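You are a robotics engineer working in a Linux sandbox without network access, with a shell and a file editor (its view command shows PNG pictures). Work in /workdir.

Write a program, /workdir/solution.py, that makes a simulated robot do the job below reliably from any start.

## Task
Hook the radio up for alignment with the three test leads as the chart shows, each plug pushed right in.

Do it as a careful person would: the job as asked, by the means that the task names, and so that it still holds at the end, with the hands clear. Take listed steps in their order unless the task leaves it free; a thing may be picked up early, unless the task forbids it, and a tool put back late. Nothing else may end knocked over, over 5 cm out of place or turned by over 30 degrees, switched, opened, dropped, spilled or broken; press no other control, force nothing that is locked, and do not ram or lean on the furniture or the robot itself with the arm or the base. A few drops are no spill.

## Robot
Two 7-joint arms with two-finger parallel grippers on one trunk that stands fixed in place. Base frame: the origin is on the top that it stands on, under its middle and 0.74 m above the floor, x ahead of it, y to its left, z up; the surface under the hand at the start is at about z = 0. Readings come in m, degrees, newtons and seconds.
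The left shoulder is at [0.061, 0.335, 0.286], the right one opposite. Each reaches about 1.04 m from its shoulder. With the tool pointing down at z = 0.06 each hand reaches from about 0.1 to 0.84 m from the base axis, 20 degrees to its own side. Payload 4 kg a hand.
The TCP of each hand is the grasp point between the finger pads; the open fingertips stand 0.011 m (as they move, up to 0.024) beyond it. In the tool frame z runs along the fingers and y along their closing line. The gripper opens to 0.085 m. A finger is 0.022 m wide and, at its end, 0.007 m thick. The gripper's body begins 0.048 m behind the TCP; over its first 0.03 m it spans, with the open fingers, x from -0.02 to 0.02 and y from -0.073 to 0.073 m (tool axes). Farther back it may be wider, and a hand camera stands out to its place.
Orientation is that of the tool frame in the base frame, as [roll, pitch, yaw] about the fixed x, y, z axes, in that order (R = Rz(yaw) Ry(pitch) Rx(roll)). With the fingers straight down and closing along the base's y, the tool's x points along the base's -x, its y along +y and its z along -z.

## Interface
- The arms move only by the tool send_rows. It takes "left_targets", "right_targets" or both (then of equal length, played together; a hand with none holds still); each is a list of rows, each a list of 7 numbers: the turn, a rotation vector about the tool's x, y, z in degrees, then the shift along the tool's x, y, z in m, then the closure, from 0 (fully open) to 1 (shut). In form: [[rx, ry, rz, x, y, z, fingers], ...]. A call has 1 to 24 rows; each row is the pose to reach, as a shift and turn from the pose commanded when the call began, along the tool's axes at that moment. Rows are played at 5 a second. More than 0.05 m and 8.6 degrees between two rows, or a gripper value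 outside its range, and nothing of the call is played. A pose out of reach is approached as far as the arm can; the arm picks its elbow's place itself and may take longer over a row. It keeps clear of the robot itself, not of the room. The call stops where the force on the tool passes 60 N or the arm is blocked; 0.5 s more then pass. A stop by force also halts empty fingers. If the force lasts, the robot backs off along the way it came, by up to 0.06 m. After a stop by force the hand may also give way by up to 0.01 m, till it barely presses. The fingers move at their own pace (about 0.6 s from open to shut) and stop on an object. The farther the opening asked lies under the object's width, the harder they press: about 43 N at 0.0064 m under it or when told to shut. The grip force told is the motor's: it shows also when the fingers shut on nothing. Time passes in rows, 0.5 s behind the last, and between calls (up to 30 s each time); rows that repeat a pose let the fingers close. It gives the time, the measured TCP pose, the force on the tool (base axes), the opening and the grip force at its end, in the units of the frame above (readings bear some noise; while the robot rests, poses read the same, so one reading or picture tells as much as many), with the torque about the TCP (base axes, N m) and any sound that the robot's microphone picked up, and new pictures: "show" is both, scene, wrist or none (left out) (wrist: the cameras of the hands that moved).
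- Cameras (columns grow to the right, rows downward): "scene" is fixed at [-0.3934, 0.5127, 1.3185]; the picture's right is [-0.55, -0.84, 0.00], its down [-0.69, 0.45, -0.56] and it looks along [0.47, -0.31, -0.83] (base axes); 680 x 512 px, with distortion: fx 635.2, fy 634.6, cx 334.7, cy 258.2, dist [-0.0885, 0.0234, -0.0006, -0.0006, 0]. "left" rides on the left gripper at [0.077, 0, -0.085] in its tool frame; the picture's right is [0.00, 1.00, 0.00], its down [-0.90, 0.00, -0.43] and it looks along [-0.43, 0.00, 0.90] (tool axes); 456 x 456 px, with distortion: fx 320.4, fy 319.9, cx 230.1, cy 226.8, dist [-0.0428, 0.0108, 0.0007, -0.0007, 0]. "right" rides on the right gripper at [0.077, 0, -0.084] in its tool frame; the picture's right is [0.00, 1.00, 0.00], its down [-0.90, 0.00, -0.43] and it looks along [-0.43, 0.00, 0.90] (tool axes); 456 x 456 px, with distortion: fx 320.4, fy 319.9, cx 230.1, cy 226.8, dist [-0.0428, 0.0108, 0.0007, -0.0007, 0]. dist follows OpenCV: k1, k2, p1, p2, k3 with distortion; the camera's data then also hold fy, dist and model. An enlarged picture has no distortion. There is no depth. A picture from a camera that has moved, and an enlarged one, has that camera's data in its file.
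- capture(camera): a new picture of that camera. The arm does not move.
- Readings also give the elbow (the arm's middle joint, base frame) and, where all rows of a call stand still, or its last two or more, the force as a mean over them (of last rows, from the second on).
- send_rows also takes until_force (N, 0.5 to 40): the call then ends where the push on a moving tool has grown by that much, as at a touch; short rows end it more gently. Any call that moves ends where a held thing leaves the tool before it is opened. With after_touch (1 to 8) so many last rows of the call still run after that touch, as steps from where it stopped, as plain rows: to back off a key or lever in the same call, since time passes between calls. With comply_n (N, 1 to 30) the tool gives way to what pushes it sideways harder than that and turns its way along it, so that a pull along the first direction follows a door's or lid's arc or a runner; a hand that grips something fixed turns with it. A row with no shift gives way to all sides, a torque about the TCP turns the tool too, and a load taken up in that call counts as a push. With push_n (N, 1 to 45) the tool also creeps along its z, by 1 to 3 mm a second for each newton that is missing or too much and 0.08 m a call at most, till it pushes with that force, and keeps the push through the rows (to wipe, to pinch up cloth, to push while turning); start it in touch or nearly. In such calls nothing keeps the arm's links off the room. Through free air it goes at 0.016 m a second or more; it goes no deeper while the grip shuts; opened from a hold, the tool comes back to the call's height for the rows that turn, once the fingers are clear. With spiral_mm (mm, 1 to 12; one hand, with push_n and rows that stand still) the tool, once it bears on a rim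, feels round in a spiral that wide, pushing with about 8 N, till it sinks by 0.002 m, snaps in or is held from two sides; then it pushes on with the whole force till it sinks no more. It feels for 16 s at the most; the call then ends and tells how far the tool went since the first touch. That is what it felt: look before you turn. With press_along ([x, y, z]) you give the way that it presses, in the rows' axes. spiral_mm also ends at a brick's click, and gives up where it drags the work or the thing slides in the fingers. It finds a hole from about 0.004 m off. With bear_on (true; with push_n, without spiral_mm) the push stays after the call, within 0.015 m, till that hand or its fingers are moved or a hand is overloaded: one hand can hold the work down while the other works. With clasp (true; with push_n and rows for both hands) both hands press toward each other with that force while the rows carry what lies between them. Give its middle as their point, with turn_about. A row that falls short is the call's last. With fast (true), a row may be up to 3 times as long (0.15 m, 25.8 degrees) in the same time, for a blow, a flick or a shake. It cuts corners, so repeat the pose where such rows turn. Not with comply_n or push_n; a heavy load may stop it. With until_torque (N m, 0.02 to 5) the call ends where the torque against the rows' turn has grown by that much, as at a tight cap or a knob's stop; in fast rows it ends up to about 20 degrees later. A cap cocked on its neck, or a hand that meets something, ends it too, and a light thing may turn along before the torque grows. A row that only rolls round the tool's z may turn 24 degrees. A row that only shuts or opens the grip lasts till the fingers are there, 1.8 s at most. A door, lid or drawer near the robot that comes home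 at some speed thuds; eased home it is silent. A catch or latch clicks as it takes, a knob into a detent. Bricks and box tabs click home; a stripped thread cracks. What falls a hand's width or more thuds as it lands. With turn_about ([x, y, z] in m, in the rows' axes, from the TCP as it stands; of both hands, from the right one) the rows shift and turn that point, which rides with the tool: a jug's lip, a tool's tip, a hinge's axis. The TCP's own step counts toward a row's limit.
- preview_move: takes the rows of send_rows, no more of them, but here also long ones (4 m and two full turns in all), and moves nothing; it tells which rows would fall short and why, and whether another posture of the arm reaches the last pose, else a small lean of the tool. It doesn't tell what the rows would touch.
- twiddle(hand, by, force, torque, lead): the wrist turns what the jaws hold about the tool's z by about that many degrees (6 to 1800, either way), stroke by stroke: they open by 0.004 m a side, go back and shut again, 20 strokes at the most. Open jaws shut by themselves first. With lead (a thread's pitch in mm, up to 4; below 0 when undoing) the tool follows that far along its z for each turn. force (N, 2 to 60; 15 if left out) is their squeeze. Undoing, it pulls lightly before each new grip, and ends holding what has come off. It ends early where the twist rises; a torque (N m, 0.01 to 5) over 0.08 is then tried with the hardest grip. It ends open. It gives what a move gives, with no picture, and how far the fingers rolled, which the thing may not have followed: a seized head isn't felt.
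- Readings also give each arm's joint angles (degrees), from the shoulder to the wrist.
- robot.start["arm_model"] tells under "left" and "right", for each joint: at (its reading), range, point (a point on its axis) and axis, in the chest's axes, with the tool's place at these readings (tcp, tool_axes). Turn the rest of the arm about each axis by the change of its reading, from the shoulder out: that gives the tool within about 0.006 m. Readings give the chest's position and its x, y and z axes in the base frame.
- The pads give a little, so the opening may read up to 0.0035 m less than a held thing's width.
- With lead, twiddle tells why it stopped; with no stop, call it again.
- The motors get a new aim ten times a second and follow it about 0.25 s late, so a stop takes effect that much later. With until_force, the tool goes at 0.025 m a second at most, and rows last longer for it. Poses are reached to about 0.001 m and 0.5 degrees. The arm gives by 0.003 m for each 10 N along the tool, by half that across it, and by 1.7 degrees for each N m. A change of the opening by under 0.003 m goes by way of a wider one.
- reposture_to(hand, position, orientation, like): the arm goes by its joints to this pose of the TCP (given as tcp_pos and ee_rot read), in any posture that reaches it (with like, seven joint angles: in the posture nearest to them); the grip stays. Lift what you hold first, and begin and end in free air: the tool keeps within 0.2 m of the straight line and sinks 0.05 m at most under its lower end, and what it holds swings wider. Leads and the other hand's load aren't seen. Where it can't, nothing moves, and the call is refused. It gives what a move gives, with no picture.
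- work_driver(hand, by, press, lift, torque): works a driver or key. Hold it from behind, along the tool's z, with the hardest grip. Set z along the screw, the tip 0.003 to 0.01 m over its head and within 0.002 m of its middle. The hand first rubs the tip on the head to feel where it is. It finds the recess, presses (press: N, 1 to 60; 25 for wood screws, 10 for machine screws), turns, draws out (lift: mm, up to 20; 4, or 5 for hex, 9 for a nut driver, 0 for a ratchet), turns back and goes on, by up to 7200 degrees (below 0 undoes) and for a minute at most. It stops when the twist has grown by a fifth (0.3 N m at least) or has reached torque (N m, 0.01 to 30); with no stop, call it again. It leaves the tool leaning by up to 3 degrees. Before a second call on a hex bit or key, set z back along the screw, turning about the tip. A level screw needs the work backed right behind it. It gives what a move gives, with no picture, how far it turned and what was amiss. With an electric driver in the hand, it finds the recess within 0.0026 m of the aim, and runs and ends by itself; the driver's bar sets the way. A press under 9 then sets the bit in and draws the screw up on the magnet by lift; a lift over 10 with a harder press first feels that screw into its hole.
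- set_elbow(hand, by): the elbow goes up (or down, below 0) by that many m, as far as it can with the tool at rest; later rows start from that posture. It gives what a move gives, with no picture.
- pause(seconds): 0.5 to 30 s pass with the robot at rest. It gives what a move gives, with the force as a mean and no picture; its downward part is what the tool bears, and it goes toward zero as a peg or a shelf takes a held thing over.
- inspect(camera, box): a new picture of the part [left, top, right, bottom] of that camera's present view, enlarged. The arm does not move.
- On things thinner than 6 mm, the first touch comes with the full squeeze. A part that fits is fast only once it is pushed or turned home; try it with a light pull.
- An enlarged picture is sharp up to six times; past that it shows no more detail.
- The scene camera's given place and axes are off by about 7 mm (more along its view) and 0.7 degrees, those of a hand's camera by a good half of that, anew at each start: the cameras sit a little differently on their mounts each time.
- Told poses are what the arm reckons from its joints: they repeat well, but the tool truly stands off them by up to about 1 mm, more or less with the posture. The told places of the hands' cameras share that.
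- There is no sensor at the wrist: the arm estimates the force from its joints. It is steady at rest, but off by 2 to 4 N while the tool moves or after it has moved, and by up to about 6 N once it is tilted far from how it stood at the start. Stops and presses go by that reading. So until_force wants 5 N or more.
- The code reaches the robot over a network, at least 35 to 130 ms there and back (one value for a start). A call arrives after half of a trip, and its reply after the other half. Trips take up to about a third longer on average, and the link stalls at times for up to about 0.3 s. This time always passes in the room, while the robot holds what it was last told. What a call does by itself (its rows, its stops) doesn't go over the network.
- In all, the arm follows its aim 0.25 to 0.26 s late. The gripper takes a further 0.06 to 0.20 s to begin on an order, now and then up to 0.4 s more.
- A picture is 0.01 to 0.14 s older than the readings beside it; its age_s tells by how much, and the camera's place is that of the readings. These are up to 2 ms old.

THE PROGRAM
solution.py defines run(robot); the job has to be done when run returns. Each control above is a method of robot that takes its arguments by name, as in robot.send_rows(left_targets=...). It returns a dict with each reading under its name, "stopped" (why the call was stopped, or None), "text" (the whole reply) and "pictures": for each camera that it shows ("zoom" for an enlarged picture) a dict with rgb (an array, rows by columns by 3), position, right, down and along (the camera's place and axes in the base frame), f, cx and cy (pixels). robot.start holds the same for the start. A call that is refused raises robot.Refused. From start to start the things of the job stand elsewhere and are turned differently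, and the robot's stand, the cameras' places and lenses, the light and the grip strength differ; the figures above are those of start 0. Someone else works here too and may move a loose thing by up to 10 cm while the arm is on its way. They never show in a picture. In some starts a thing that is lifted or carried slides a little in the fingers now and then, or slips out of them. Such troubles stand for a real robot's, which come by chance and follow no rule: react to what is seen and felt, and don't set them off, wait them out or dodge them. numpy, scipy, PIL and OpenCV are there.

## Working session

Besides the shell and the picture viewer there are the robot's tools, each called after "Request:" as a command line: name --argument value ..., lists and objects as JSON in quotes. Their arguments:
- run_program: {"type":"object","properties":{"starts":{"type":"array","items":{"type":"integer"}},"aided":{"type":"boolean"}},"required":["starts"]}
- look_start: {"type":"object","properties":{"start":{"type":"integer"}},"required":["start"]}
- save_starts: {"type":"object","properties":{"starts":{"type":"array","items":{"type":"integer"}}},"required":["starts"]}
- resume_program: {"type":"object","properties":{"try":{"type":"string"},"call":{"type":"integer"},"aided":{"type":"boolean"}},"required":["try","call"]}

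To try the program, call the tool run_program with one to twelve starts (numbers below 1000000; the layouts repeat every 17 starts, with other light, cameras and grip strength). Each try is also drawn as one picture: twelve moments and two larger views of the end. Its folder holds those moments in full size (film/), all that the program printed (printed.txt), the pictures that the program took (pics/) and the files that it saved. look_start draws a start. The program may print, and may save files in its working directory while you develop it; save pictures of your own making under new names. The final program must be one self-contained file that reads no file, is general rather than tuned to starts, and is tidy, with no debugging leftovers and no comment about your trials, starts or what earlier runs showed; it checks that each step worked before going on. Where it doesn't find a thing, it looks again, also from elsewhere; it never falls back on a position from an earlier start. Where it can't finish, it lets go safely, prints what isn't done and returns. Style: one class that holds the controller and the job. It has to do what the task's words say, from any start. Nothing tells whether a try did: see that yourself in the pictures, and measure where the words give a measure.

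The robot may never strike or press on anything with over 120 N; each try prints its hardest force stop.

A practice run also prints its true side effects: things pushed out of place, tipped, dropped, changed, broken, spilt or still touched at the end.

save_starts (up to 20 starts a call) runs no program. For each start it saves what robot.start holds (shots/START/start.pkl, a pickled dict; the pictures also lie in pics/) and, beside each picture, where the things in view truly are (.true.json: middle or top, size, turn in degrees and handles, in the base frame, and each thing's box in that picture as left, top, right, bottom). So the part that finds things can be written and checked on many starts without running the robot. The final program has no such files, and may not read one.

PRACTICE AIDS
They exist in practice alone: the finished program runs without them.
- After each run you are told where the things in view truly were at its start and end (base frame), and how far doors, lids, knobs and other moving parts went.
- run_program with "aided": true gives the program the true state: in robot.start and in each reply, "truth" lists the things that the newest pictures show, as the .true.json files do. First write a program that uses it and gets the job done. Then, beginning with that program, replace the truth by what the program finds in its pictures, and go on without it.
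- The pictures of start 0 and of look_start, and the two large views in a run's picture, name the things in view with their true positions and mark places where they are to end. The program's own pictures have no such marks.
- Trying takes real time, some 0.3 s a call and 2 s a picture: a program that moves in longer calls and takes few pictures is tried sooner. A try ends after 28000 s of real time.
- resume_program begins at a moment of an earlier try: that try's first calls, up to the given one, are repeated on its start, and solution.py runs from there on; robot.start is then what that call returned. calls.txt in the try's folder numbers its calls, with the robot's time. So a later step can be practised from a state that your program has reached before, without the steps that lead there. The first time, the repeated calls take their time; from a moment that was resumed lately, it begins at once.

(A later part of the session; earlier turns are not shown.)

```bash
        axes = self.pose(hand)[1]
        shifts = np.atleast_2d(shifts)
        twists = np.zeros_like(shifts) if twists is None else twists
        closure = np.full((len(shifts), 1), 1 - self.opening[hand] / FULL_OPENING)
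        rows = np.hstack([np.degrees(twists @ axes), shifts @ axes, closure])
        reply = self.robot.send_rows(**{f"{hand}_targets": rows.tolist()}, **options)
        self.state.update(reply)
        return reply

    def follow(self, hand, positions, axes, pace=0.03):
        """Moves the tool along a path of poses, easing in and out, by `pace` a row at most."""
        turns = Rotation.from_matrix(axes)
        rows = np.maximum(norm(np.diff(positions, axis=0)) / pace,
                          np.degrees((turns[1:] * turns[:-1].inv()).magnitude()) / 7.0)
        clock = np.r_[0, np.cumsum(1.5 * rows + 1e-6)]
        calls = int(np.ceil(clock[-1] / 24))
        count = max(2, int(np.ceil(clock[-1] / calls)))
        share = np.arange(1, count + 1) / count
        for call in range(calls):
            times = np.minimum((call + share ** 2 * (3 - 2 * share)) * clock[-1] / calls, clock[-1])
            tcp, now = self.pose(hand)
            shifts = np.column_stack([np.interp(times, clock, column) for column in np.transpose(positions)]) - tcp
            twists = (Slerp(clock, turns)(times) * Rotation.from_matrix(now.T)).as_rotvec()
            try:
                stopped = self.send(hand, shifts, twists)["stopped"]
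            except self.robot.Refused as refusal:
                stopped = str(refusal)
            if stopped or norm(self.pose(hand)[0] - tcp - shifts[-1]) > 0.008:
                raise Setback(f"the {hand} hand did not get through ({stopped or 'it fell short'})")

    def slide(self, hand, position, axes=None, pace=0.02):
        """Moves the tool in a straight line."""
        tcp, now = self.pose(hand)
        self.follow(hand, np.array([tcp, position]), np.array([now, now if axes is None else axes]), pace)

    def swing(self, hand, track):
        """Moves an empty hand by its joints along a planned way. Tells whether the robot took it."""
        middle = track[len(track) // 2]
        direct = norm(middle - (track[0] + track[-1]) / 2) < 1
        for q in track[-1:] if direct else (middle, track[-1]):
            position, axes = arm_frames(self.arms[hand], q)[:2]
            orientation = Rotation.from_matrix(axes[0]).as_euler("xyz", degrees=True)
            try:
                self.state.update(self.robot.reposture_to(hand=hand, position=position[0].tolist(),
                                                          orientation=orientation.tolist(), like=q.tolist()))
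            except self.robot.Refused:
                return False
            if self.state["stopped"]:
                raise Setback(f"the {hand} arm was stopped ({self.state['stopped']})")
        return True

    def travel(self, hand, goals, what):
        """Brings the hand to the best of the goals that it can get to, and returns that goal."""
        for spread in (0.6, 1.2, 2.0, 3.0, 3.0) if goals else ():
            rows = self.plan(hand, goals, True, spread)
            joints = self.plan(hand, goals, False, spread) if self.held[hand] is None else None
            if joints and (not rows or joints[0] < rows[0] - 0.7) and self.swing(hand, joints[2]):
                return joints[1]
            if rows and norm(rows[2][0] - self.joints(hand)) < 1:
                self.follow(hand, *arm_frames(self.arms[hand], rows[2])[:2],
                            pace=0.045 if self.held[hand] is None else 0.022)
                return rows[1]
        raise Setback(f"the {hand} hand finds no way to {what}")

    def set_opening(self, hand, opening):
        if opening != self.opening[hand]:
            self.opening[hand] = opening
            self.send(hand, np.zeros((2, 3)))
        if opening > 0:
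            self.held[hand] = None

    def wait(self, seconds):
        self.state.update(self.robot.pause(seconds=seconds))

    def view_goal(self, hand, target, axes, distance, cost=0.0, aside=0.0):
        """The goal with these tool axes from which the camera sees the target clear of the fingers."""
        place, camera = self.mounts[hand]
        return Goal(target - axes @ (place + distance * camera @ unit([aside, -0.25, 1])), axes, cost)

    def park(self, hand):
        """Takes an empty hand out of the way, to its own side."""
        tcp = self.pose(hand)[0]
        if SIDE[hand] * tcp[1] > 0.29 and tcp[2] > 0.3:
            return
        self.travel(hand, [Goal(np.array([x, SIDE[hand] * y, 0.34]), slanted_axes(-UP, heading(way), 0), 5 * (0.45 - y))
                           for x, y, way in product((0.3, 0.4), (0.3, 0.37, 0.45), range(0, 360, 45))], "its rest")
E
cat > dev/p6_job.py <<'E'

    # ------------------------------------------------------------ the job

    def anchor(self, hand):
        """Where the other end of the lead is held or plugged in; None if it is loose."""
        if self.held[OTHER[hand]] is not None:
            return self.held_plug(OTHER[hand]).centre
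        for name in CHART[self.colour].values():
            if name in self.seated:
                return self.socket(name) + UP * BODY_LENGTH / 2
        return None

    def grasp_goals(self, plug, slants):
        """Goals just over a lying plug, from which the fingertips come down to a grip with these slants."""
        goals = []
        floor = plug.centre[2] - box_distance(plug.centre, self.obstacles())
        lying = abs(plug.along[2]) < 0.35
        top = unit(UP - plug.along * plug.along[2] + 1e-3 * AHEAD)
        rolls, skews = ((0,), (0, -12, 12)) if lying else (range(-180, 180, 30), (0,))
        for slant, roll, skew in product(slants, rolls, skews):
            along = turn(UP * np.radians(skew)) @ plug.along
            axes = slanted_axes(along, turn(along * np.radians(roll)) @ top, slant)
            grip = plug.centre - axes @ grip_place(slant, 0.0062)
            lowest = grip[2] + axes[2, 2] * FINGERTIP - abs(axes[2, 0]) * 0.011
            if lying:
                grip[2] += np.clip(floor + 0.0008 - lowest, -0.003, 0.0)
            back = unit(UP - axes[:, 2])
            cost = abs(slant - 35) / 10 + abs(skew) / 6 + abs(roll) / 90 * (1 - abs(plug.along[2]))
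            goals.append(Goal(grip + 0.05 * back, axes, cost, (grip, grip + 0.05 * back + 0.03 * UP)))
        return goals

    def close_on(self, hand, plug):
        """Shuts the fingers on the plug and checks by their opening that they have its body."""
        self.set_opening(hand, 0.0)
        if not self.has_body(hand):
            width = self.width(hand)
            self.let_go(hand)
            raise Setback(f"the {hand} hand missed the {self.colour} plug (opening {width:.4f} m)")
        tcp, axes = self.pose(hand)
        self.held[hand] = Plug(axes.T @ (plug.centre - tcp) * [1, 0, 1], unit(axes.T @ plug.along * [1, 0, 1]))

    def has_body(self, hand):
        return 0.0105 < self.width(hand) < 0.0165

    def let_go(self, hand):
        """Opens the fingers and draws the hand back."""
        self.set_opening(hand, PLUG_OPENING)
        tcp, axes = self.pose(hand)
        self.slide(hand, tcp - 0.06 * axes[:, 2])

    def pick_up(self):
        """Finds a loose plug of the lead and takes it off whatever it lies on."""
        plugs = self.search()
        options = []
        for plug, hand in product(plugs, HANDS):
            if SIDE[hand] * plug.centre[1] > -0.3:
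                self.set_opening(hand, PLUG_OPENING)
                cost = self.postures(hand, self.grasp_goals(plug, SLANTS))[2]
                if len(cost):
                    options.append((cost.min() - 5 * SIDE[hand] * np.clip(plug.centre[1], -0.2, 0.2), hand, plug))
        if not options:
            raise Setback(f"no {self.colour} plug lies where a hand can grip it")
        _, hand, plug = min(options, key=lambda option: option[0])
        self.park(OTHER[hand])
        for _ in range(4):
            goal = self.travel(hand, self.grasp_goals(plug, SLANTS), f"the {self.colour} plug")
            before, plug = plug, self.look_again(hand, plug)
            if norm(plug.centre - before.centre) < 0.006 and plug.along @ before.along > 0.995:
                break
        else:
            raise Setback(f"the {self.colour} plug does not stay in place")
        shift = plug.centre - before.centre
        self.slide(hand, goal.then[0] + shift, pace=0.008)
        self.close_on(hand, plug)
        self.slide(hand, goal.then[1] + shift, pace=0.015)

    def hang(self, hand):
        """Lifts the held plug until the other one hangs free, and brings that over the instruments."""
        def goals_over(spots, ways):
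            return [Goal(np.array([*spot, HANG_HEIGHT]) + 0.04 * heading(way), slanted_axes(-UP, heading(way), lean),
                         cost + abs(lean - 20) / 40) for (spot, cost), way, lean in product(spots, ways, (5, 20, 35))]

        self.park(OTHER[hand])
        here = self.held_plug(hand).centre
        if here[2] < HANG_HEIGHT - 0.1:
            spots = [np.array([x, here[1] + y]) for x, y in product((0.2, 0.26, 0.32), (-0.1, -0.05, 0, 0.05, 0.1))]
            self.travel(hand, goals_over([(spot, 15 * norm(spot - here[:2])) for spot in spots],
                                         SIDE[hand] * np.arange(30, 300, 40)), "lift the lead")
        target = np.clip(self.socket(CHART[self.colour][OTHER[hand]])[1], -0.14, 0.14)
        spots = []
        for x, y in product((0.22, 0.26, 0.3), (-0.1, -0.05, 0, 0.05, 0.1)):
            room = box_distance(np.array([x, target + y, HANG_HEIGHT - HANG_DROP]), self.arches())
            spots.append(((x, target + y), 12 * abs(y) + 10 * abs(x - 0.26) + 60 * max(0.08 - room, 0)))
        self.travel(hand, goals_over(spots, SIDE[hand] * np.arange(30, 170, 30)), "offer the lead")

    def hand_over(self, giver):
        """Lets the other hand take the plug that hangs from the giver's."""
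        hand = OTHER[giver]
        self.hang(giver)
        self.set_opening(hand, 0.06)
        plug = self.watch_hanging(hand)
        goals = []
        for way in range(-30, 140, 15):
            axes = slanted_axes(plug.along, heading(SIDE[hand] * way), 35)
            grip = plug.centre - axes @ grip_place(35, 0.0105)
            goals.append(Goal(grip - 0.05 * axes[:, 2], axes, abs(way - 50) / 60, (grip,)))
        goal = self.travel(hand, goals, "the hanging plug")
        plug = self.look_again(hand, plug)
        self.slide(hand, plug.centre - goal.axes @ grip_place(35, 0.0105), pace=0.012)
        self.close_on(hand, plug)

    def socket_goals(self, hand, name):
        """Goals that hold the plug upright just over the socket."""
        grip, goals = self.held[hand], []
        for way in range(-60, 170, 10):
            axes = slanted_axes(-UP, heading(SIDE[hand] * way), grip_slant(grip))
            home = self.socket(name) + UP * BODY_LENGTH / 2 - axes @ grip.centre
            goals.append(Goal(home + UP * (PIN_LENGTH[self.colour] + 0.02), axes, abs(way - 55) / 40,
                              (home, home - 0.06 * axes[:, 2])))
        return goals

    def stand_by(self, hand, name):
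        """Brings the hand to its own side of the socket, from where its camera sees the other hand's plug go in."""
        target, anchor = self.socket(name) + 0.02 * UP, self.anchor(hand)
        goals = []
        for way, lean, distance, aside in product(range(0, 100, 15), (25, 35), (0.26, 0.3, 0.35), (-0.25, 0.25)):
            goal = self.view_goal(hand, target, slanted_axes(-UP, heading(SIDE[hand] * way), lean), distance,
                                  abs(way - 50) / 40 + 5 * distance, aside)
            slack = self.held[hand] is None or norm(goal.position - anchor) < LEAD_SPAN
            if slack and SIDE[hand] * (goal.position - target)[1] > 0.08:
                goals.append(goal)
        self.travel(hand, goals, f"watch {name}")

    def push_home(self, hand, gap):
        """Pushes the plug straight down, its pin `gap` over the socket. Tells whether it entered and snapped."""
        start, rest = self.pose(hand)[0], self.force(hand)[2]
        depth = gap + PIN_LENGTH[self.colour]
        sent, push, snapped = 0.0, 0.0, False
        step = gap + 0.005
        while step > 0.0005 and sent < depth + 0.02:
            count = int(np.ceil(step / 0.0015))
            reply = self.send(hand, -UP * step * np.minimum(np.arange(1, count + 3) / count, 1)[:, None])
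            snapped |= "snap" in reply["text"]
            sent += step
            sunk, push = start[2] - self.pose(hand)[0][2], self.force(hand)[2] - rest
            if reply["stopped"] or (sunk < gap + 0.002 and push > 9 and not snapped):
                break
            step = min(0.015, max(depth - sunk - 0.002, 0) + 0.0003 * (24 - push)) if push < 21 else 0
        entered = snapped or sunk > gap + 0.003
        self.send(hand, UP * np.linspace(0, max(sent - sunk, 0) if entered else sent, 5)[1:, None])
        return entered, snapped

    def plug_in(self, hand, name):
        """Sets the held plug over the socket by sight, pushes it home and lets go."""
        self.stand_by(OTHER[hand], name)
        self.travel(hand, self.socket_goals(hand, name), name)
        reach = BODY_LENGTH / 2 + PIN_LENGTH[self.colour]
        for _ in range(8):
            plug, mouth = self.sight_plug(hand, name)
            tcp, axes = self.pose(hand)
            righting = turn(np.cross(plug.along, -UP))
            miss = plug.centre + reach * plug.along - mouth
            if norm(miss[:2]) > 0.0012 or plug.along[2] > -0.9997 or not 0.002 < miss[2] < 0.01:
                self.slide(hand, mouth + UP * (reach + 0.006) + righting @ (tcp - plug.centre), righting @ axes, 0.006)
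                continue
            entered, snapped = self.push_home(hand, miss[2])
            if snapped:
                self.seated[name] = self.colour
                self.let_go(hand)
                return
        raise Setback(f"the {self.colour} plug does not go into {name}")

    def connect(self, colour):
        """Works on one lead until both its plugs are in, going on from wherever a setback leaves things."""
        self.colour = colour
        for _ in range(10):
            empty = {side: name for side, name in CHART[colour].items() if name not in self.seated}
            if not empty:
                return
            try:
                for hand in HANDS:
                    if self.held[hand] is not None and not self.has_body(hand):
                        self.let_go(hand)
                holders = sorted((hand for hand in HANDS if self.held[hand] is not None),
                                 key=lambda hand: self.pose(hand)[0][2])
                if not holders:
                    self.pick_up()
                elif len(holders) < len(empty):
                    self.hand_over(holders[0])
                else:
                    self.plug_in(holders[0], empty.get(holders[0]) or empty[OTHER[holders[0]]])
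            except Setback as setback:
                print(f"{colour} lead: {setback}")

    def run(self):
        self.survey()
        for colour in ("red", "blue", "yellow"):
            self.connect(colour)
        for hand in HANDS:
            self.park(hand)


def run(robot):
    HookUp(robot).run()
E
cat > dev/p3_vis.py <<'E'


def place_frame(place):
    """Origin and axes of a place (x, y, turn) on the bench."""
    return np.array([place[0], place[1], 0.0]), turn(UP * np.radians(place[2]))


def placed(place, points):
    origin, axes = place_frame(place)
    return origin + points @ axes.T


def chart_frame(place):
    """Origin (middle of the lower edge) and axes of the leaning chart."""
    origin, axes = place_frame(place)
    return origin, axes @ turn(LEFT * np.radians(CHART_LEAN))


def picture_axes(picture):
    return np.column_stack([picture["right"], picture["down"], picture["along"]])


def grip_place(slant, depth):
    """Middle of the plug's body in the tool frame, its axis `depth` inside the foremost corner of the pads."""
    s, c = np.sin(np.radians(slant)), np.cos(np.radians(slant))
    corner = np.array([-0.011 * np.clip((90 - slant) / 25, -1, 1), 0, FINGERTIP])
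    return corner + depth * np.array([c, 0, -s]) + 0.003 * np.array([s, 0, c])


def grip_slant(grip):
    return np.degrees(np.arctan2(grip.along[0], grip.along[2]))
SLANTS=(30,35,40,45)
E
cat > dev/aided.py <<'E'

import pickle, time
class Aided(HookUp):
    n=0
    def truth(s,cam,tag,target=None,span=0.1):
        bx=[0,0,456,456] if cam!='scene' else [0,0,680,512]
        if target is not None:
            tcp,axes=s.pose(cam); p,C=s.mounts[cam]; q=(axes@C).T@(target-tcp-axes@p); w=int(np.clip(320*span/q[2],76,456))
            l,t=np.clip(228+320*q[:2]/q[2]-w/2,0,456-w).astype(int).tolist(); bx=[l,t,l+w,t+w]
        rep=s.robot.inspect(camera=cam,box=bx); s.n+=1
        if 'pictures' in rep:
            pickle.dump(dict(pic=rep['pictures']['zoom'],truth=rep['truth'],cam=cam,colour=s.colour,held={h:None if g is None else tuple(g) for h,g in s.held.items()},target=target,st={k:v for k,v in s.state.items() if k.startswith(('left','right','time'))}),open(f'd{s.n:03d}_{tag}_{cam}.pkl','wb'))
        return rep['truth']
    def plugs(s,T,hint=None):
        out=[]
        for t in T:
            if t['name']==s.colour+' plug':
                ti=np.radians(t['tilt']); d=heading(t['yaw']+270)*np.sin(ti)-UP*np.cos(ti)
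                if t['tilt']<30: d=-UP
                out.append(Plug(np.array(t['centre'])-d*(PIN_LENGTH[s.colour]-.01)/2,d))
        return out
    def travel(s,hand,goals,what):
        t=time.process_time(); g=super().travel(hand,goals,what)
        print(f"  {s.state['time']} {hand} {what} {s.pose(hand)[0].round(3)} q {s.joints(hand).round()} cost {g.cost:.1f} w {s.width(hand)} cpu {time.process_time()-t:.1f}"); return g
    def send(s,hand,*a,**k):
        r=super().send(hand,*a,**k)
        if 'heard' in r['text'] or r['stopped']: print('   !',r['time'],r['stopped'],r.get('heard'))
        return r
    def push_home(s,hand,gap):
        r=super().push_home(hand,gap); print('   push',r,s.force(hand)); s.truth(hand,'home',s.held_plug(hand).centre,.09); return r
    def close_on(s,hand,plug):
        super().close_on(hand,plug); s.truth(hand,'grip',s.held_plug(hand).centre+plug.along*.01,.09)
    def note(s,T):
        for t in T:
            pl=np.array([*t['centre'][:2],t.get('yaw',0)+90])
            if t['name']=='test board': s.board=pl
            if t['name']=='hook-up chart': s.chart=np.r_[placed(pl,np.array([-.0965,0,0]))[:2],pl[2]]
            for k in INSTRUMENTS:
                if k in t['name']:
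                    s.places[k]=pl
                    if s.board is None: s.board=np.r_[placed(pl,-LEFT*INSTRUMENTS[k][0])[:2],pl[2]]
        for k in INSTRUMENTS: s.places.setdefault(k,np.r_[placed(s.board,LEFT*INSTRUMENTS[k][0])[:2],s.board[2]])
    def survey(s):
        s.note(s.truth('scene','survey'))
        for hand in HANDS[::-1]:
            s.park(OTHER[hand])
            tg=np.array([s.board[0]-.03,SIDE[hand]*.08+s.board[1]*.5,PANEL_HEIGHT])
            for ways,leans,dist in [((150,165,180),(10,20),.36),((100,115),(0,10),.27),((30,45,60),(20,30),.27)]:
                s.travel(hand,[s.view_goal(hand,tg,slanted_axes(-UP,heading(SIDE[hand]*w),l),dist) for w in ways for l in leans],'survey')
                s.note(s.truth(hand,'survey'))
    def search(s):
        hand='right' if s.colour=='blue' else 'left'
        s.park(OTHER[hand]); s.set_opening(hand,FULL_OPENING)
        tg=np.array([.25,s.board[1]+SIDE[hand]*.48,0])
        s.travel(hand,[s.view_goal(hand,tg,slanted_axes(-UP,heading(w),l),.45,abs(l+15)/10+abs(a)*3,a) for w in range(0,360,30) for l in (-15,0) for a in(-.25,0,.25)],'search')
        P=s.plugs(s.truth(hand,'search'))
        if not P: P=s.plugs(s.truth('scene','search'))
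        if not P: raise Setback('none')
        s.truth(hand,'far',P[0].centre,.11)
        return [p for p in P if all(norm(p.centre-s.socket(n))>.02 for n in s.seated)]
    def look_again(s,hand,plug):
        P=s.plugs(s.truth(hand,'near',plug.centre,.11))
        if not P: raise Setback('gone')
        return min(P,key=lambda p:norm(p.centre-plug.centre))
    def watch_hanging(s,hand):
        tcp,axes=s.pose(OTHER[hand]); tg=tcp-.04*unit(axes[:,0]*[1,1,0])-UP*HANG_DROP
        s.travel(hand,[s.view_goal(hand,tg,slanted_axes(-UP,heading(SIDE[hand]*w),l),.25,abs(w-50)/50+abs(l-40)/20) for w in range(-15,120,15) for l in (30,40,50)],'watch')
        s.truth(hand,'swing'); s.wait(25)
        P=s.plugs(s.truth(hand,'hang',tg,.2))
        if not P: raise Setback('no hanging plug')
        p=min(P,key=lambda p:norm(p.centre-tg)); print('   hang off',(p.centre-tg).round(3)); return p
    def sight_plug(s,hand,name):
        g=s.held_plug(hand); tg=(g.centre+UP*.02+s.socket(name))/2
        T=s.truth(hand,'own',tg,.11); s.truth(OTHER[hand],'side',tg,.11); s.note(T)
        p=min(s.plugs(T),key=lambda p:norm(p.centre-g.centre)); print('   sight',((p.centre-g.centre)*1000).round(1),[t['tilt'] for t in T if t['name']==s.colour+' plug'])
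        return Plug(p.centre,g.along),s.socket(name)
def run(robot):
    a=Aided(robot); a.run(); a.truth('scene','end')
E
cat > dev/mock.py <<'E'
import sys,pickle,json,numpy as np; sys.path.insert(0,'.')
import solution as S
from solution import *
Rot=Rotation
class M:
    class Refused(Exception): pass
    def __init__(s,i):
        s.start=pickle.load(open(f'shots/{i%17}/start.pkl','rb')); s.arms={h:S.read_arm(s.start,h) for h in S.HANDS}; s.st=dict(s.start)
        th={}
        for c in ['scene','left','right']:
            for t in json.load(open(f'shots/{i%17}/pics/000_{c}.true.json'))['things']: th[(t['name'],tuple(t['centre']))]=t
        s.T=list(th.values()); s.st['text']='snap'
    def set(s,h,q):
        p,R,_,_=S.arm_frames(s.arms[h],q); s.st[h+'_tcp_pos']=p[0].round(4).tolist(); s.st[h+'_ee_rot']=Rot.from_matrix(R[0]).as_euler('xyz',degrees=True).tolist(); s.st[h+'_joint angles']=np.ravel(q).round(1).tolist()
    def send_rows(s,**k):
        for h in S.HANDS:
            if h+'_targets' in k:
                r=np.array(k[h+'_targets']); q=np.array(s.st[h+'_joint angles']); p,R,_,_=S.arm_frames(s.arms[h],q)
                d=np.diff(np.vstack([np.zeros(7),r]),axis=0); assert len(r)<=24 and norm(d[:,3:6]).max()<.05 and norm(d[:,:3]).max()<8.6,(len(r),norm(d[:,3:6]).max(),norm(d[:,:3]).max())
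                T,ok=S.arm_follow(s.arms[h],q,(p+r[:,3:6]@R[0].T)[None],(R[0]@Rot.from_rotvec(r[:,:3],degrees=True).as_matrix())[None]); s.set(h,T[0,-1]); s.st[h+'_width']=max(.014,.085*(1-r[-1,6])); s.st['time']=round(s.st['time']+len(r)/5+.6,1)
                if joint_room(s.arms[h],T).min()<1: print('   LIMIT')
        return s.st
    def reposture_to(s,hand,position,orientation,like): print('   (reposture)'); s.set(hand,np.array(like)); return s.st
    def inspect(s,**k): return {'truth':s.T}
    def pause(s,**k): return s.st
class K(Aided):
    def look_again(s,h,p): return p
    def plugs(s,T):
        H=[h for h in HANDS if s.held[h] is not None]
        if not H: return super().plugs(T)
        P=[s.held_plug(h) for h in H]; tcp,axes=s.pose(H[0])
        return P+[Plug(tcp-.04*unit(axes[:,0]*[1,1,0])-UP*HANG_DROP,-UP)]
    def push_home(s,h,gap):
        s.slide(h,s.pose(h)[0]-UP*(gap+PIN_LENGTH[s.colour])); return True,True
for i in map(int,sys.argv[1:]):
    print('=== start',i); k=K(M(i))
    try: k.run()
    except Setback as e: print('FAIL',e)
    print('=== seated',len(k.seated))
E
cat dev/p1_head.py dev/p2_room.py dev/p3_vis.py dev/p4_ctrl.py dev/p6_job.py dev/aided.py > solution.py; time OMP_NUM_THREADS=1 python3 dev/mock.py 0 | grep -v -e sight -e 'hang off' | cut -c1-150
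```

```text
=== start 0
  4.6 left its rest [0.3  0.45 0.34] q [-23.  -6.   3. 106.   0.  80. 116.] cost 0.0 w 0.085 cpu 0.5
  7.2 right survey [ 0.161 -0.137  0.334] q [ -5. -29. -44. 114. -14.  80. 145.] cost 0.0 w 0.085 cpu 0.4
  11.8 right survey [ 0.212 -0.116  0.25 ] q [ -22.   27. -102.  118.   28.   70.  153.] cost 0.0 w 0.085 cpu 0.3
  26.2 right survey [ 0.251 -0.186  0.237] q [-114.  -31.  -91.  119.  -38.   95.   -5.] cost 0.0 w 0.085 cpu 0.4
  29.2 right its rest [ 0.3  -0.45  0.34] q [-128.  -29.  -62.  104.  -26.   90.  -21.] cost 0.0 w 0.085 cpu 0.4
  35.6 left survey [0.166 0.045 0.335] q [ 23.  -7. -46. 107.   1.  71. 140.] cost 0.0 w 0.085 cpu 0.4
   (reposture)
  35.6 left survey [0.212 0.003 0.25 ] q [ 14.  25. -71. 104.  26.  69. 152.] cost 0.0 w 0.085 cpu 0.3
  42.4 left survey [0.238 0.085 0.237] q [ -2.   6. -27. 124. 148. -58. 114.] cost 0.0 w 0.085 cpu 0.4
  56.8 left search [0.18  0.407 0.349] q [-27. -30.  17. 120.  -6.  84.  73.] cost 0.0 w 0.085 cpu 0.4
  66.6 left the red plug [0.201 0.361 0.068] q [-23.  55. -25. 116.  17.  71. 161.] cost 0.0 w 0.034 cpu 0.9
  79.6 left lift the lead [0.174 0.33  0.53 ] q [-26. -41. -23.  92.   9. 102. 139.] cost 0.6 w 0.014 cpu 0.4
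  86.0 left offer the lead [0.226 0.054 0.53 ] q [  8. -11. -45.  74.   0.  95. 156.] cost 0.0 w 0.014 cpu 0.4
   (reposture)
  87.0 right watch [ 0.302 -0.038  0.337] q [-122.  -16. -127.  102.  -48.   91.  -54.] cost 0.2 w 0.06 cpu 0.4
  88.4 right the hanging plug [0.289 0.004 0.253] q [-120.  -27. -133.  102.  -48.   86.  -43.] cost 0.1 w 0.06 cpu 0.7
  104.6 left watch AERIAL [0.203 0.128 0.238] q [-17.   9. -36. 125. -28.  67. -49.] cost 1.4 w 0.014 cpu 0.3
  106.8 right AERIAL [0.203 0.025 0.13 ] q [-113.  -32. -138.  124.  -66.   64.  -30.] cost 0.1 w 0.014 cpu 0.4
  113.2 right watch RF OUT [ 0.22  -0.002  0.265] q [-110.  -17. -132.  111.  -46.   79.  -48.] cost 1.6 w 0.034 cpu 0.4
  115.4 left RF OUT [0.213 0.127 0.13 ] q [ -5.  31. -34. 126. -16.  48. -45.] cost 0.6 w 0.014 cpu 0.4
  124.0 left its rest [0.3  0.45 0.34] q [-35.  -6.  -8. 106.  -1.  80. -62.] cost 0.0 w 0.034 cpu 0.4
  129.8 right search [ 0.29  -0.523  0.349] q [-124.  -16.  -78.  101.   -1.   78.  -74.] cost 0.0 w 0.085 cpu 0.5
   (reposture)
   (reposture)
  130.8 right the blue plug [ 0.328 -0.528  0.068] q [  -6.   63.   28.   82.   -0.   89. -149.] cost 0.0 w 0.034 cpu 0.6
  143.8 right lift the lead [ 0.281 -0.521  0.53 ] q [  -3.  -16.   32.   79.   -0.   96. -154.] cost 0.1 w 0.014 cpu 0.5
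  149.2 right offer the lead [ 0.24  -0.174  0.53 ] q [  18.  -20.   -4.   83.  -14.  100. -146.] cost 0.0 w 0.014 cpu 0.4
  154.8 left watch [ 0.301 -0.067  0.337] q [  4.  21. -41.  95. -29.  64. -90.] cost 0.2 w 0.06 cpu 0.5
  156.2 left the hanging plug [ 0.288 -0.11   0.253] q [ 17.  34. -39.  90. -17.  60. -88.] cost 0.1 w 0.06 cpu 0.6
  165.6 right watch OUT [ 0.196 -0.371  0.238] q [ -4.  11.  34. 122. -10.  84.  -2.] cost 1.4 w 0.014 cpu 0.3
  168.6 left OUT [ 0.196 -0.268  0.151] q [  43.   46.  -32.   86.  -15.   38. -103.] cost 0.1 w 0.014 cpu 0.5
  175.4 left watch IN [ 0.223 -0.235  0.299] q [  38.   36.  -34.   74.  -15.   63. -104.] cost 1.9 w 0.034 cpu 0.6
  177.4 right IN [ 0.196 -0.402  0.151] q [-13.  25.  35. 127. -15.  69.  10.] cost 0.1 w 0.014 cpu 0.5
  186.0 right its rest [ 0.3  -0.45  0.34] q [  0.  -7.  24. 106.   3.  80.  23.] cost 0.0 w 0.034 cpu 0.4
  191.4 left search [0.25  0.286 0.349] q [  16.  -12.  -13.  110.   11.   88. -119.] cost 0.0 w 0.085 cpu 0.5
   (reposture)
  192.4 left the yellow plug [0.325 0.349 0.068] q [  31.   59.   30.   97.   -3.   80. -150.] cost 0.0 w 0.034 cpu 0.7
  205.4 left lift the lead [0.285 0.378 0.53 ] q [  28.  -24.   29.   82.    1.  101. -149.] cost 0.1 w 0.014 cpu 0.5
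  213.4 left offer the lead [ 0.26 -0.1   0.53] q [  49.   13.  -13.   54.   -6.   96. -154.] cost 0.0 w 0.014 cpu 0.4
  218.2 right watch [ 0.302 -0.212  0.337] q [  6.   8.  18. 107. -31.  95. -43.] cost 0.2 w 0.06 cpu 0.5
  219.6 right the hanging plug [ 0.289 -0.169  0.252] q [ 14.  14.  11. 113. -28.  80. -36.] cost 0.1 w 0.06 cpu 0.6
  227.0 left watch 15 OHM [ 0.162 -0.125  0.28 ] q [  46.   15.  -22.  102.  -19.   51. -116.] cost 1.8 w 0.014 cpu 0.3
  230.0 right 15 OHM [ 0.202 -0.217  0.15 ] q [ 24.  25.  -0. 122.  -9.  67.  -8.] cost 1.6 w 0.014 cpu 0.4
  238.4 right watch SPEAKER [ 0.231 -0.236  0.299] q [  8.   3.  15. 116. -21.  90. -32.] cost 1.9 w 0.034 cpu 0.5
  241.2 left SPEAKER [ 0.208 -0.074  0.151] q [ 25.  37. -31. 105. -22.  50. -66.] cost 0.6 w 0.014 cpu 0.5
  251.2 left its rest [0.3  0.45 0.34] q [-21.  -6.   5. 106.   0.  80. -64.] cost 0.0 w 0.034 cpu 0.4
  253.6 right its rest [ 0.3  -0.45  0.34] q [ -1.  -7.  23. 106.   3.  80. -22.] cost 0.0 w 0.034 cpu 0.4
=== seated 6
real	0m21.620s
user	0m20.321s
sys	0m1.175s
```

```bash
cd /workdir; cat > dev/quiet.py <<'E'

import builtins
def print(*a):
    with open('log.txt','a') as f: builtins.print(*a,file=f)
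    if not str(a[0]).startswith(' '): builtins.print(*a)
E
cat dev/p1_head.py dev/p2_room.py dev/p3_vis.py dev/p4_ctrl.py dev/p6_job.py dev/aided.py dev/quiet.py > solution.py
```

```text
(no output)
```

Request:
run_program --starts '[0,11,3]' --aided true

```text
start 0: the program ran to its end; ended at 1093 s after 463 calls; force stops 0; side effects: tr red b is still touched; picture: runs/012_start0/film.png
truly, at the start (base frame, m): red test lead middle [0.27, 0.414, 0.003]; red plug middle [0.16, 0.415, 0.007], turned -88.0 degrees; red plug middle [0.162, 0.36, 0.007], turned -88.0 degrees; yellow test lead middle [0.376, 0.29, 0.003]; yellow plug middle [0.282, 0.374, 0.007], turned -120.0 degrees; yellow plug middle [0.254, 0.326, 0.007], turned -119.0 degrees; blue test lead middle [0.402, -0.556, 0.003]; blue plug middle [0.279, -0.527, 0.007], turned -91.0 degrees; blue plug middle [0.278, -0.582, 0.007], turned -91.0 degrees; signal generator middle [0.239, 0.155, 0.046], turned -91.0 degrees; hook-up chart middle [0.446, -0.091, 0.133], turned -89.0 degrees; portable radio middle [0.234, -0.025, 0.046], turned -91.0 degrees; output meter middle [0.229, -0.22, 0.046], turned -91.0 degrees; test board middle [0.232, -0.113, 0.006], turned -91.0 degrees; test speaker middle [0.225, -0.39, 0.04], turned -91.0 degrees
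truly, at the end (base frame, m): red test lead middle [0.322, 0.39, 0.157]; red plug middle [0.348, 0.275, 0.013], turned -17.0 degrees; yellow test lead middle [0.382, 0.288, 0.003]; yellow plug middle [0.32, 0.402, 0.007], turned -139.0 degrees; yellow plug middle [0.254, 0.327, 0.007], turned -117.0 degrees; blue test lead middle [0.402, -0.556, 0.003]; blue plug middle [0.279, -0.527, 0.007], turned -91.0 degrees; blue plug middle [0.278, -0.582, 0.007], turned -91.0 degrees; test speaker middle [0.225, -0.39, 0.04], turned -91.0 degrees; output meter middle [0.229, -0.22, 0.046], turned -91.0 degrees; signal generator middle [0.239, 0.155, 0.046], turned -91.0 degrees
red lead: the red plug does not go into RF OUT
red lead: the red plug does not go into RF OUT
red lead: the red plug does not go into RF OUT
red lead: the red plug does not go into RF OUT
red lead: the red plug does not go into RF OUT
red lead: the red plug does not go into RF OUT
red lead: the red plug does not go into RF OUT
blue lead: the right hand finds no way to the hanging plug
blue lead: the right hand finds no way to the hanging plug
blue lead: the right hand finds no way to the hanging plug
blue lead: the right hand finds no way to the hanging plug
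blue lead: the right hand finds no way to the hanging plug
blue lead: the right hand finds no way to the hanging plug
blue lead: the right hand finds no way to the hanging plug
blue lead: the right hand finds no way to the hanging plug
blue lead: the right hand finds no way to the hanging plug
blue lead: the right hand finds no way to the hanging plug
yellow lead: the right hand finds no way to the hanging plug
yellow lead: the right hand finds no way to the hanging plug
yellow lead: the right hand finds no way to the hanging plug
yellow lead: the right hand finds no way to the hanging plug
yellow lead: the right hand finds no way to the hanging plug
yellow lead: the right hand finds no way to the hanging plug
yellow lead: the right hand finds no way to the hanging plug
yellow lead: the right hand finds no way to the hanging plug
yellow lead: the right hand finds no way to the hanging plug
yellow lead: the right hand finds no way to the hanging plug

start 11: the program ran to its end; ended at 439 s after 193 calls; force stops 0; side effects: tr blue lead is still touched; picture: runs/012_start11/film.png
truly, at the start (base frame, m): red test lead middle [0.381, 0.43, 0.003]; red plug middle [0.291, 0.502, 0.007], turned -112.0 degrees; red plug middle [0.265, 0.452, 0.007], turned -114.0 degrees; yellow test lead middle [0.385, 0.387, 0.005]; yellow plug middle [0.26, 0.407, 0.007], turned -91.0 degrees; yellow plug middle [0.264, 0.351, 0.007], turned -84.0 degrees; blue test lead middle [0.392, -0.584, 0.003]; blue plug middle [0.273, -0.541, 0.007], turned -97.0 degrees; blue plug middle [0.266, -0.596, 0.007], turned -97.0 degrees; hook-up chart middle [0.448, -0.056, 0.133], turned -87.0 degrees; signal generator middle [0.235, 0.162, 0.046], turned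 -91.0 degrees; output meter middle [0.231, -0.213, 0.046], turned -91.0 degrees; portable radio middle [0.233, -0.018, 0.046], turned -91.0 degrees; test board middle [0.233, -0.106, 0.006], turned -91.0 degrees; test speaker middle [0.229, -0.383, 0.04], turned -91.0 degrees
truly, at the end (base frame, m): red test lead middle [0.23, 0.099, 0.111]; red plug middle [0.194, 0.042, 0.084], turned 8.0 degrees; red plug middle [0.195, 0.124, 0.084], turned 120.0 degrees; yellow test lead middle [0.235, -0.143, 0.108]; yellow plug middle [0.193, -0.078, 0.074], turned 121.0 degrees; yellow plug middle [0.191, -0.213, 0.074], turned 43.0 degrees; blue test lead middle [0.153, -0.309, 0.173]; blue plug middle [0.19, -0.273, 0.074], turned 173.0 degrees; blue plug middle [0.189, -0.383, 0.074], turned 40.0 degrees; test speaker middle [0.229, -0.383, 0.04], turned -91.0 degrees; output meter middle [0.231, -0.213, 0.046], turned -91.0 degrees; signal generator middle [0.235, 0.162, 0.046], turned -91.0 degrees

start 3: the program ran to its end; ended at 433 s after 197 calls; force stops 0; side effects: none; picture: runs/012_start3/film.png
truly, at the start (base frame, m): red test lead middle [0.362, 0.56, 0.004]; red plug middle [0.251, 0.602, 0.007], turned -102.0 degrees; red plug middle [0.249, 0.554, 0.007], turned -102.0 degrees; yellow test lead middle [0.274, 0.562, 0.003]; yellow plug middle [0.152, 0.526, 0.007], turned -61.0 degrees; blue test lead middle [0.467, -0.418, 0.003]; blue plug middle [0.342, -0.44, 0.007], turned -68.0 degrees; blue plug middle [0.363, -0.491, 0.007], turned -68.0 degrees; hook-up chart middle [0.44, 0.068, 0.133], turned -89.0 degrees; folded blue t-shirt middle [0.239, 0.938, 0.029], turned -89.0 degrees; folded blue t-shirt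 middle [0.246, 0.941, 0.009], turned -91.0 degrees; portable radio middle [0.229, 0.077, 0.046], turned -91.0 degrees; output meter middle [0.225, -0.117, 0.046], turned -91.0 degrees; test board middle [0.227, -0.01, 0.006], turned -91.0 degrees; signal generator middle [0.234, 0.257, 0.046], turned -91.0 degrees
truly, at the end (base frame, m): red test lead middle [0.125, 0.17, 0.11]; red plug middle [0.191, 0.138, 0.085], turned 42.0 degrees; red plug middle [0.193, 0.221, 0.084], turned 121.0 degrees; yellow test lead middle [0.147, -0.067, 0.169]; yellow plug middle [0.188, 0.019, 0.074], turned 121.0 degrees; yellow plug middle [0.185, -0.116, 0.074], turned 45.0 degrees; blue test lead middle [0.117, -0.226, 0.11]; blue plug middle [0.181, -0.286, 0.074], turned 60.0 degrees; blue plug middle [0.183, -0.176, 0.074], turned 141.0 degrees; test speaker middle [0.221, -0.287, 0.04], turned -91.0 degrees; signal generator middle [0.234, 0.258, 0.046], turned -91.0 degrees
```

```bash
cd /workdir && ls && ls dev runs && wc -l dev/*.py && cat dev/p1_head.py
```

```text
dev
pics
runs
shots
solution.py
start0
dev:
aided.py
b_board.png
base.py
c_board.png
e1.py
e2.py
e3.py
e4.py
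e5.py
e5h.py
e6.py
layouts.txt
m0.png
m1.png
m2.png
mock.py
mock0.py
mont.py
ortho.py
p1_head.py
p2_room.py
p3_vis.py
p4_ctrl.py
p6_job.py
quiet.py
t.py
tile.py
v.png

runs:
002_start1
003_start0
004_start0
005_start0
006_start0
007_start0
008_start0
009_start0
010_start0
011_start0
012_start0
012_start11
012_start3
   78 dev/aided.py
   73 dev/base.py
   19 dev/e1.py
   21 dev/e2.py
   55 dev/e3.py
   60 dev/e4.py
   61 dev/e5.py
   46 dev/e5h.py
   52 dev/e6.py
   39 dev/mock.py
   21 dev/mock0.py
   17 dev/mont.py
   34 dev/ortho.py
  125 dev/p1_head.py
   81 dev/p2_room.py
   32 dev/p3_vis.py
  256 dev/p4_ctrl.py
  204 dev/p6_job.py
    5 dev/quiet.py
   11 dev/t.py
    9 dev/tile.py
 1299 total
"""Hooks the radio up for alignment with the three test leads.

For each lead, one hand takes a plug off the bench with a slanted grip and lifts it until the other plug hangs
free. The other hand takes that one in the air. Each hand then sets its plug over its socket by sight and pushes it
in until it snaps home. Lengths are in m, and angles in degrees unless they are rotation vectors.
"""
from collections import namedtuple
from itertools import product

import cv2
import numpy as np
from scipy.optimize import least_squares
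from scipy.spatial.transform import Rotation, Slerp

HANDS = ("left", "right")
OTHER = {"left": "right", "right": "left"}
SIDE = {"left": 1.0, "right": -1.0}
AHEAD, LEFT, UP = np.eye(3)

JOINT_MARGIN = 5.0
FINGERTIP = 0.024
FULL_OPENING = 0.085
PLUG_OPENING = 0.034

# Instruments: place along the board (to the left), width and paint.
INSTRUMENTS = {"generator": (0.2675, 0.15, (60, 110, 140)), "radio": (0.0875, 0.18, (245, 232, 185)),
               "meter": (-0.1075, 0.18, (165, 165, 168)), "speaker": (-0.2775, 0.13, (125, 75, 50))}
# Sockets: their instrument, and their place to the left of its middle.
SOCKETS = {"AF OUT": ("generator", 0.037), "RF OUT": ("generator", -0.037),
           "AERIAL": ("radio", 0.058), "PICK-UP": ("radio", 0.0), "SPEAKER": ("radio", -0.058),
           "3 OHM": ("meter", 0.058), "15 OHM": ("meter", 0.0), "OUT": ("meter", -0.058), "IN": ("speaker", 0.0)}
# What the chart shows: for each lead, the socket at its left end and at its right end.
CHART = {"red": {"left": "RF OUT", "right": "AERIAL"}, "yellow": {"left": "SPEAKER", "right": "15 OHM"},
         "blue": {"left": "OUT", "right": "IN"}}
PANEL_HEIGHT, PANEL_DEPTH, SOCKET_ROW, SOCKET_RADIUS = 0.068, 0.13, -0.04, 0.0104
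CHART_WIDTH, CHART_LENGTH, CHART_LEAN = 0.42, 0.305, 30.0

BODY_WIDTH, BODY_LENGTH, BOOT_LENGTH = 0.014, 0.032, 0.010
PIN_LENGTH = {"red": 0.0095, "yellow": 0.030, "blue": 0.030}
PIN_RADIUS = {"red": 0.00275, "yellow": 0.0032, "blue": 0.0032}
LEAD_SPAN = 0.26
HANG_HEIGHT, HANG_DROP = 0.53, 0.335

Plug = namedtuple("Plug", "centre along")
Goal = namedtuple("Goal", "position axes cost then", defaults=(0.0, ()))


class Setback(Exception):
    """A step did not work out."""


def unit(v):
    v = np.asarray(v, float)
    return v / np.maximum(np.linalg.norm(v, axis=-1, keepdims=True), 1e-12)


def norm(v):
    return np.linalg.norm(v, axis=-1)


def turn(rotvec):
    """Rotation matrix of a rotation vector in radians."""
    return Rotation.from_rotvec(rotvec).as_matrix()


def heading(degrees):
    """Level unit vector that is turned by that much from straight ahead."""
    return np.array([np.cos(np.radians(degrees)), np.sin(np.radians(degrees)), 0.0])


def slanted_axes(along, side, slant):
    """Tool axes for a plug that points `along`, with the hand `slant` degrees off its axis toward `side`."""
    side = unit(side - along * (side @ along))
    s, c = np.sin(np.radians(slant)), np.cos(np.radians(slant))
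    z, x = along * c - side * s, along * s + side * c
    return np.column_stack([x, np.cross(z, x), z])


# ---------------------------------------------------------------- arm model

def arm_frames(arm, q):
    """TCP, tool axes, joint places and joint axes for rows of joint angles."""
    q = np.atleast_2d(q)
    angle = np.radians(q - arm["at"])[:, :, None, None]
    steps = np.eye(3) + np.sin(angle) * arm["cross"] + (1 - np.cos(angle)) * (arm["cross"] @ arm["cross"])
    axes = np.broadcast_to(np.eye(3), (len(q), 3, 3))
    place = np.broadcast_to(arm["point"][0], (len(q), 3))
    places, pivots = [], []
    for i in range(7):
        places.append(place)
        pivots.append(axes @ arm["axis"][i])
        axes = axes @ steps[:, i]
        place = place + axes @ (arm["point"][i + 1] - arm["point"][i])
    return place, axes @ arm["tool"], np.stack(places, 1), np.stack(pivots, 1)


def arm_solve(arm, position, axes, q, rounds=40):
    """Joint angles near each row of q that reach the pose, and which rows got there."""
    q = np.array(np.atleast_2d(q), float)
    for _ in range(rounds):
        tcp, tool, places, pivots = arm_frames(arm, q)
        twist = Rotation.from_matrix(axes @ tool.transpose(0, 2, 1)).as_rotvec()
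        error = np.hstack([position - tcp, 0.3 * twist])
        reached = norm(error) < 2e-4
        if reached.all():
            break
        jt = np.concatenate([np.cross(pivots, tcp[:, None] - places), 0.3 * pivots], 2)
        pull = np.linalg.solve(jt.transpose(0, 2, 1) @ jt + 1e-4 * np.eye(6), error[..., None])
        step = np.degrees(jt @ pull)[..., 0]
        q += step * np.minimum(1, 25 / (np.abs(step).max(1, keepdims=True) + 1e-9))
    return q, reached


def joint_room(arm, q):
    """Degrees that are left to the nearest joint limit."""
    return np.minimum(q - arm["range"][:, 0], arm["range"][:, 1] - q).min(-1)


def read_arm(start, hand):
    model = start["arm_model"][hand]
    axis = unit(model["axis"])
    u, _, vt = np.linalg.svd(np.array(model["tool_axes"]).T)
    return {"at": np.array(model["at"]), "range": np.array(model["range"]), "axis": axis, "tool": u @ vt,
            "point": np.vstack([model["point"], model["tcp"]]) + start["chest position"],
            "cross": np.cross(np.eye(3), axis[:, None])}
```

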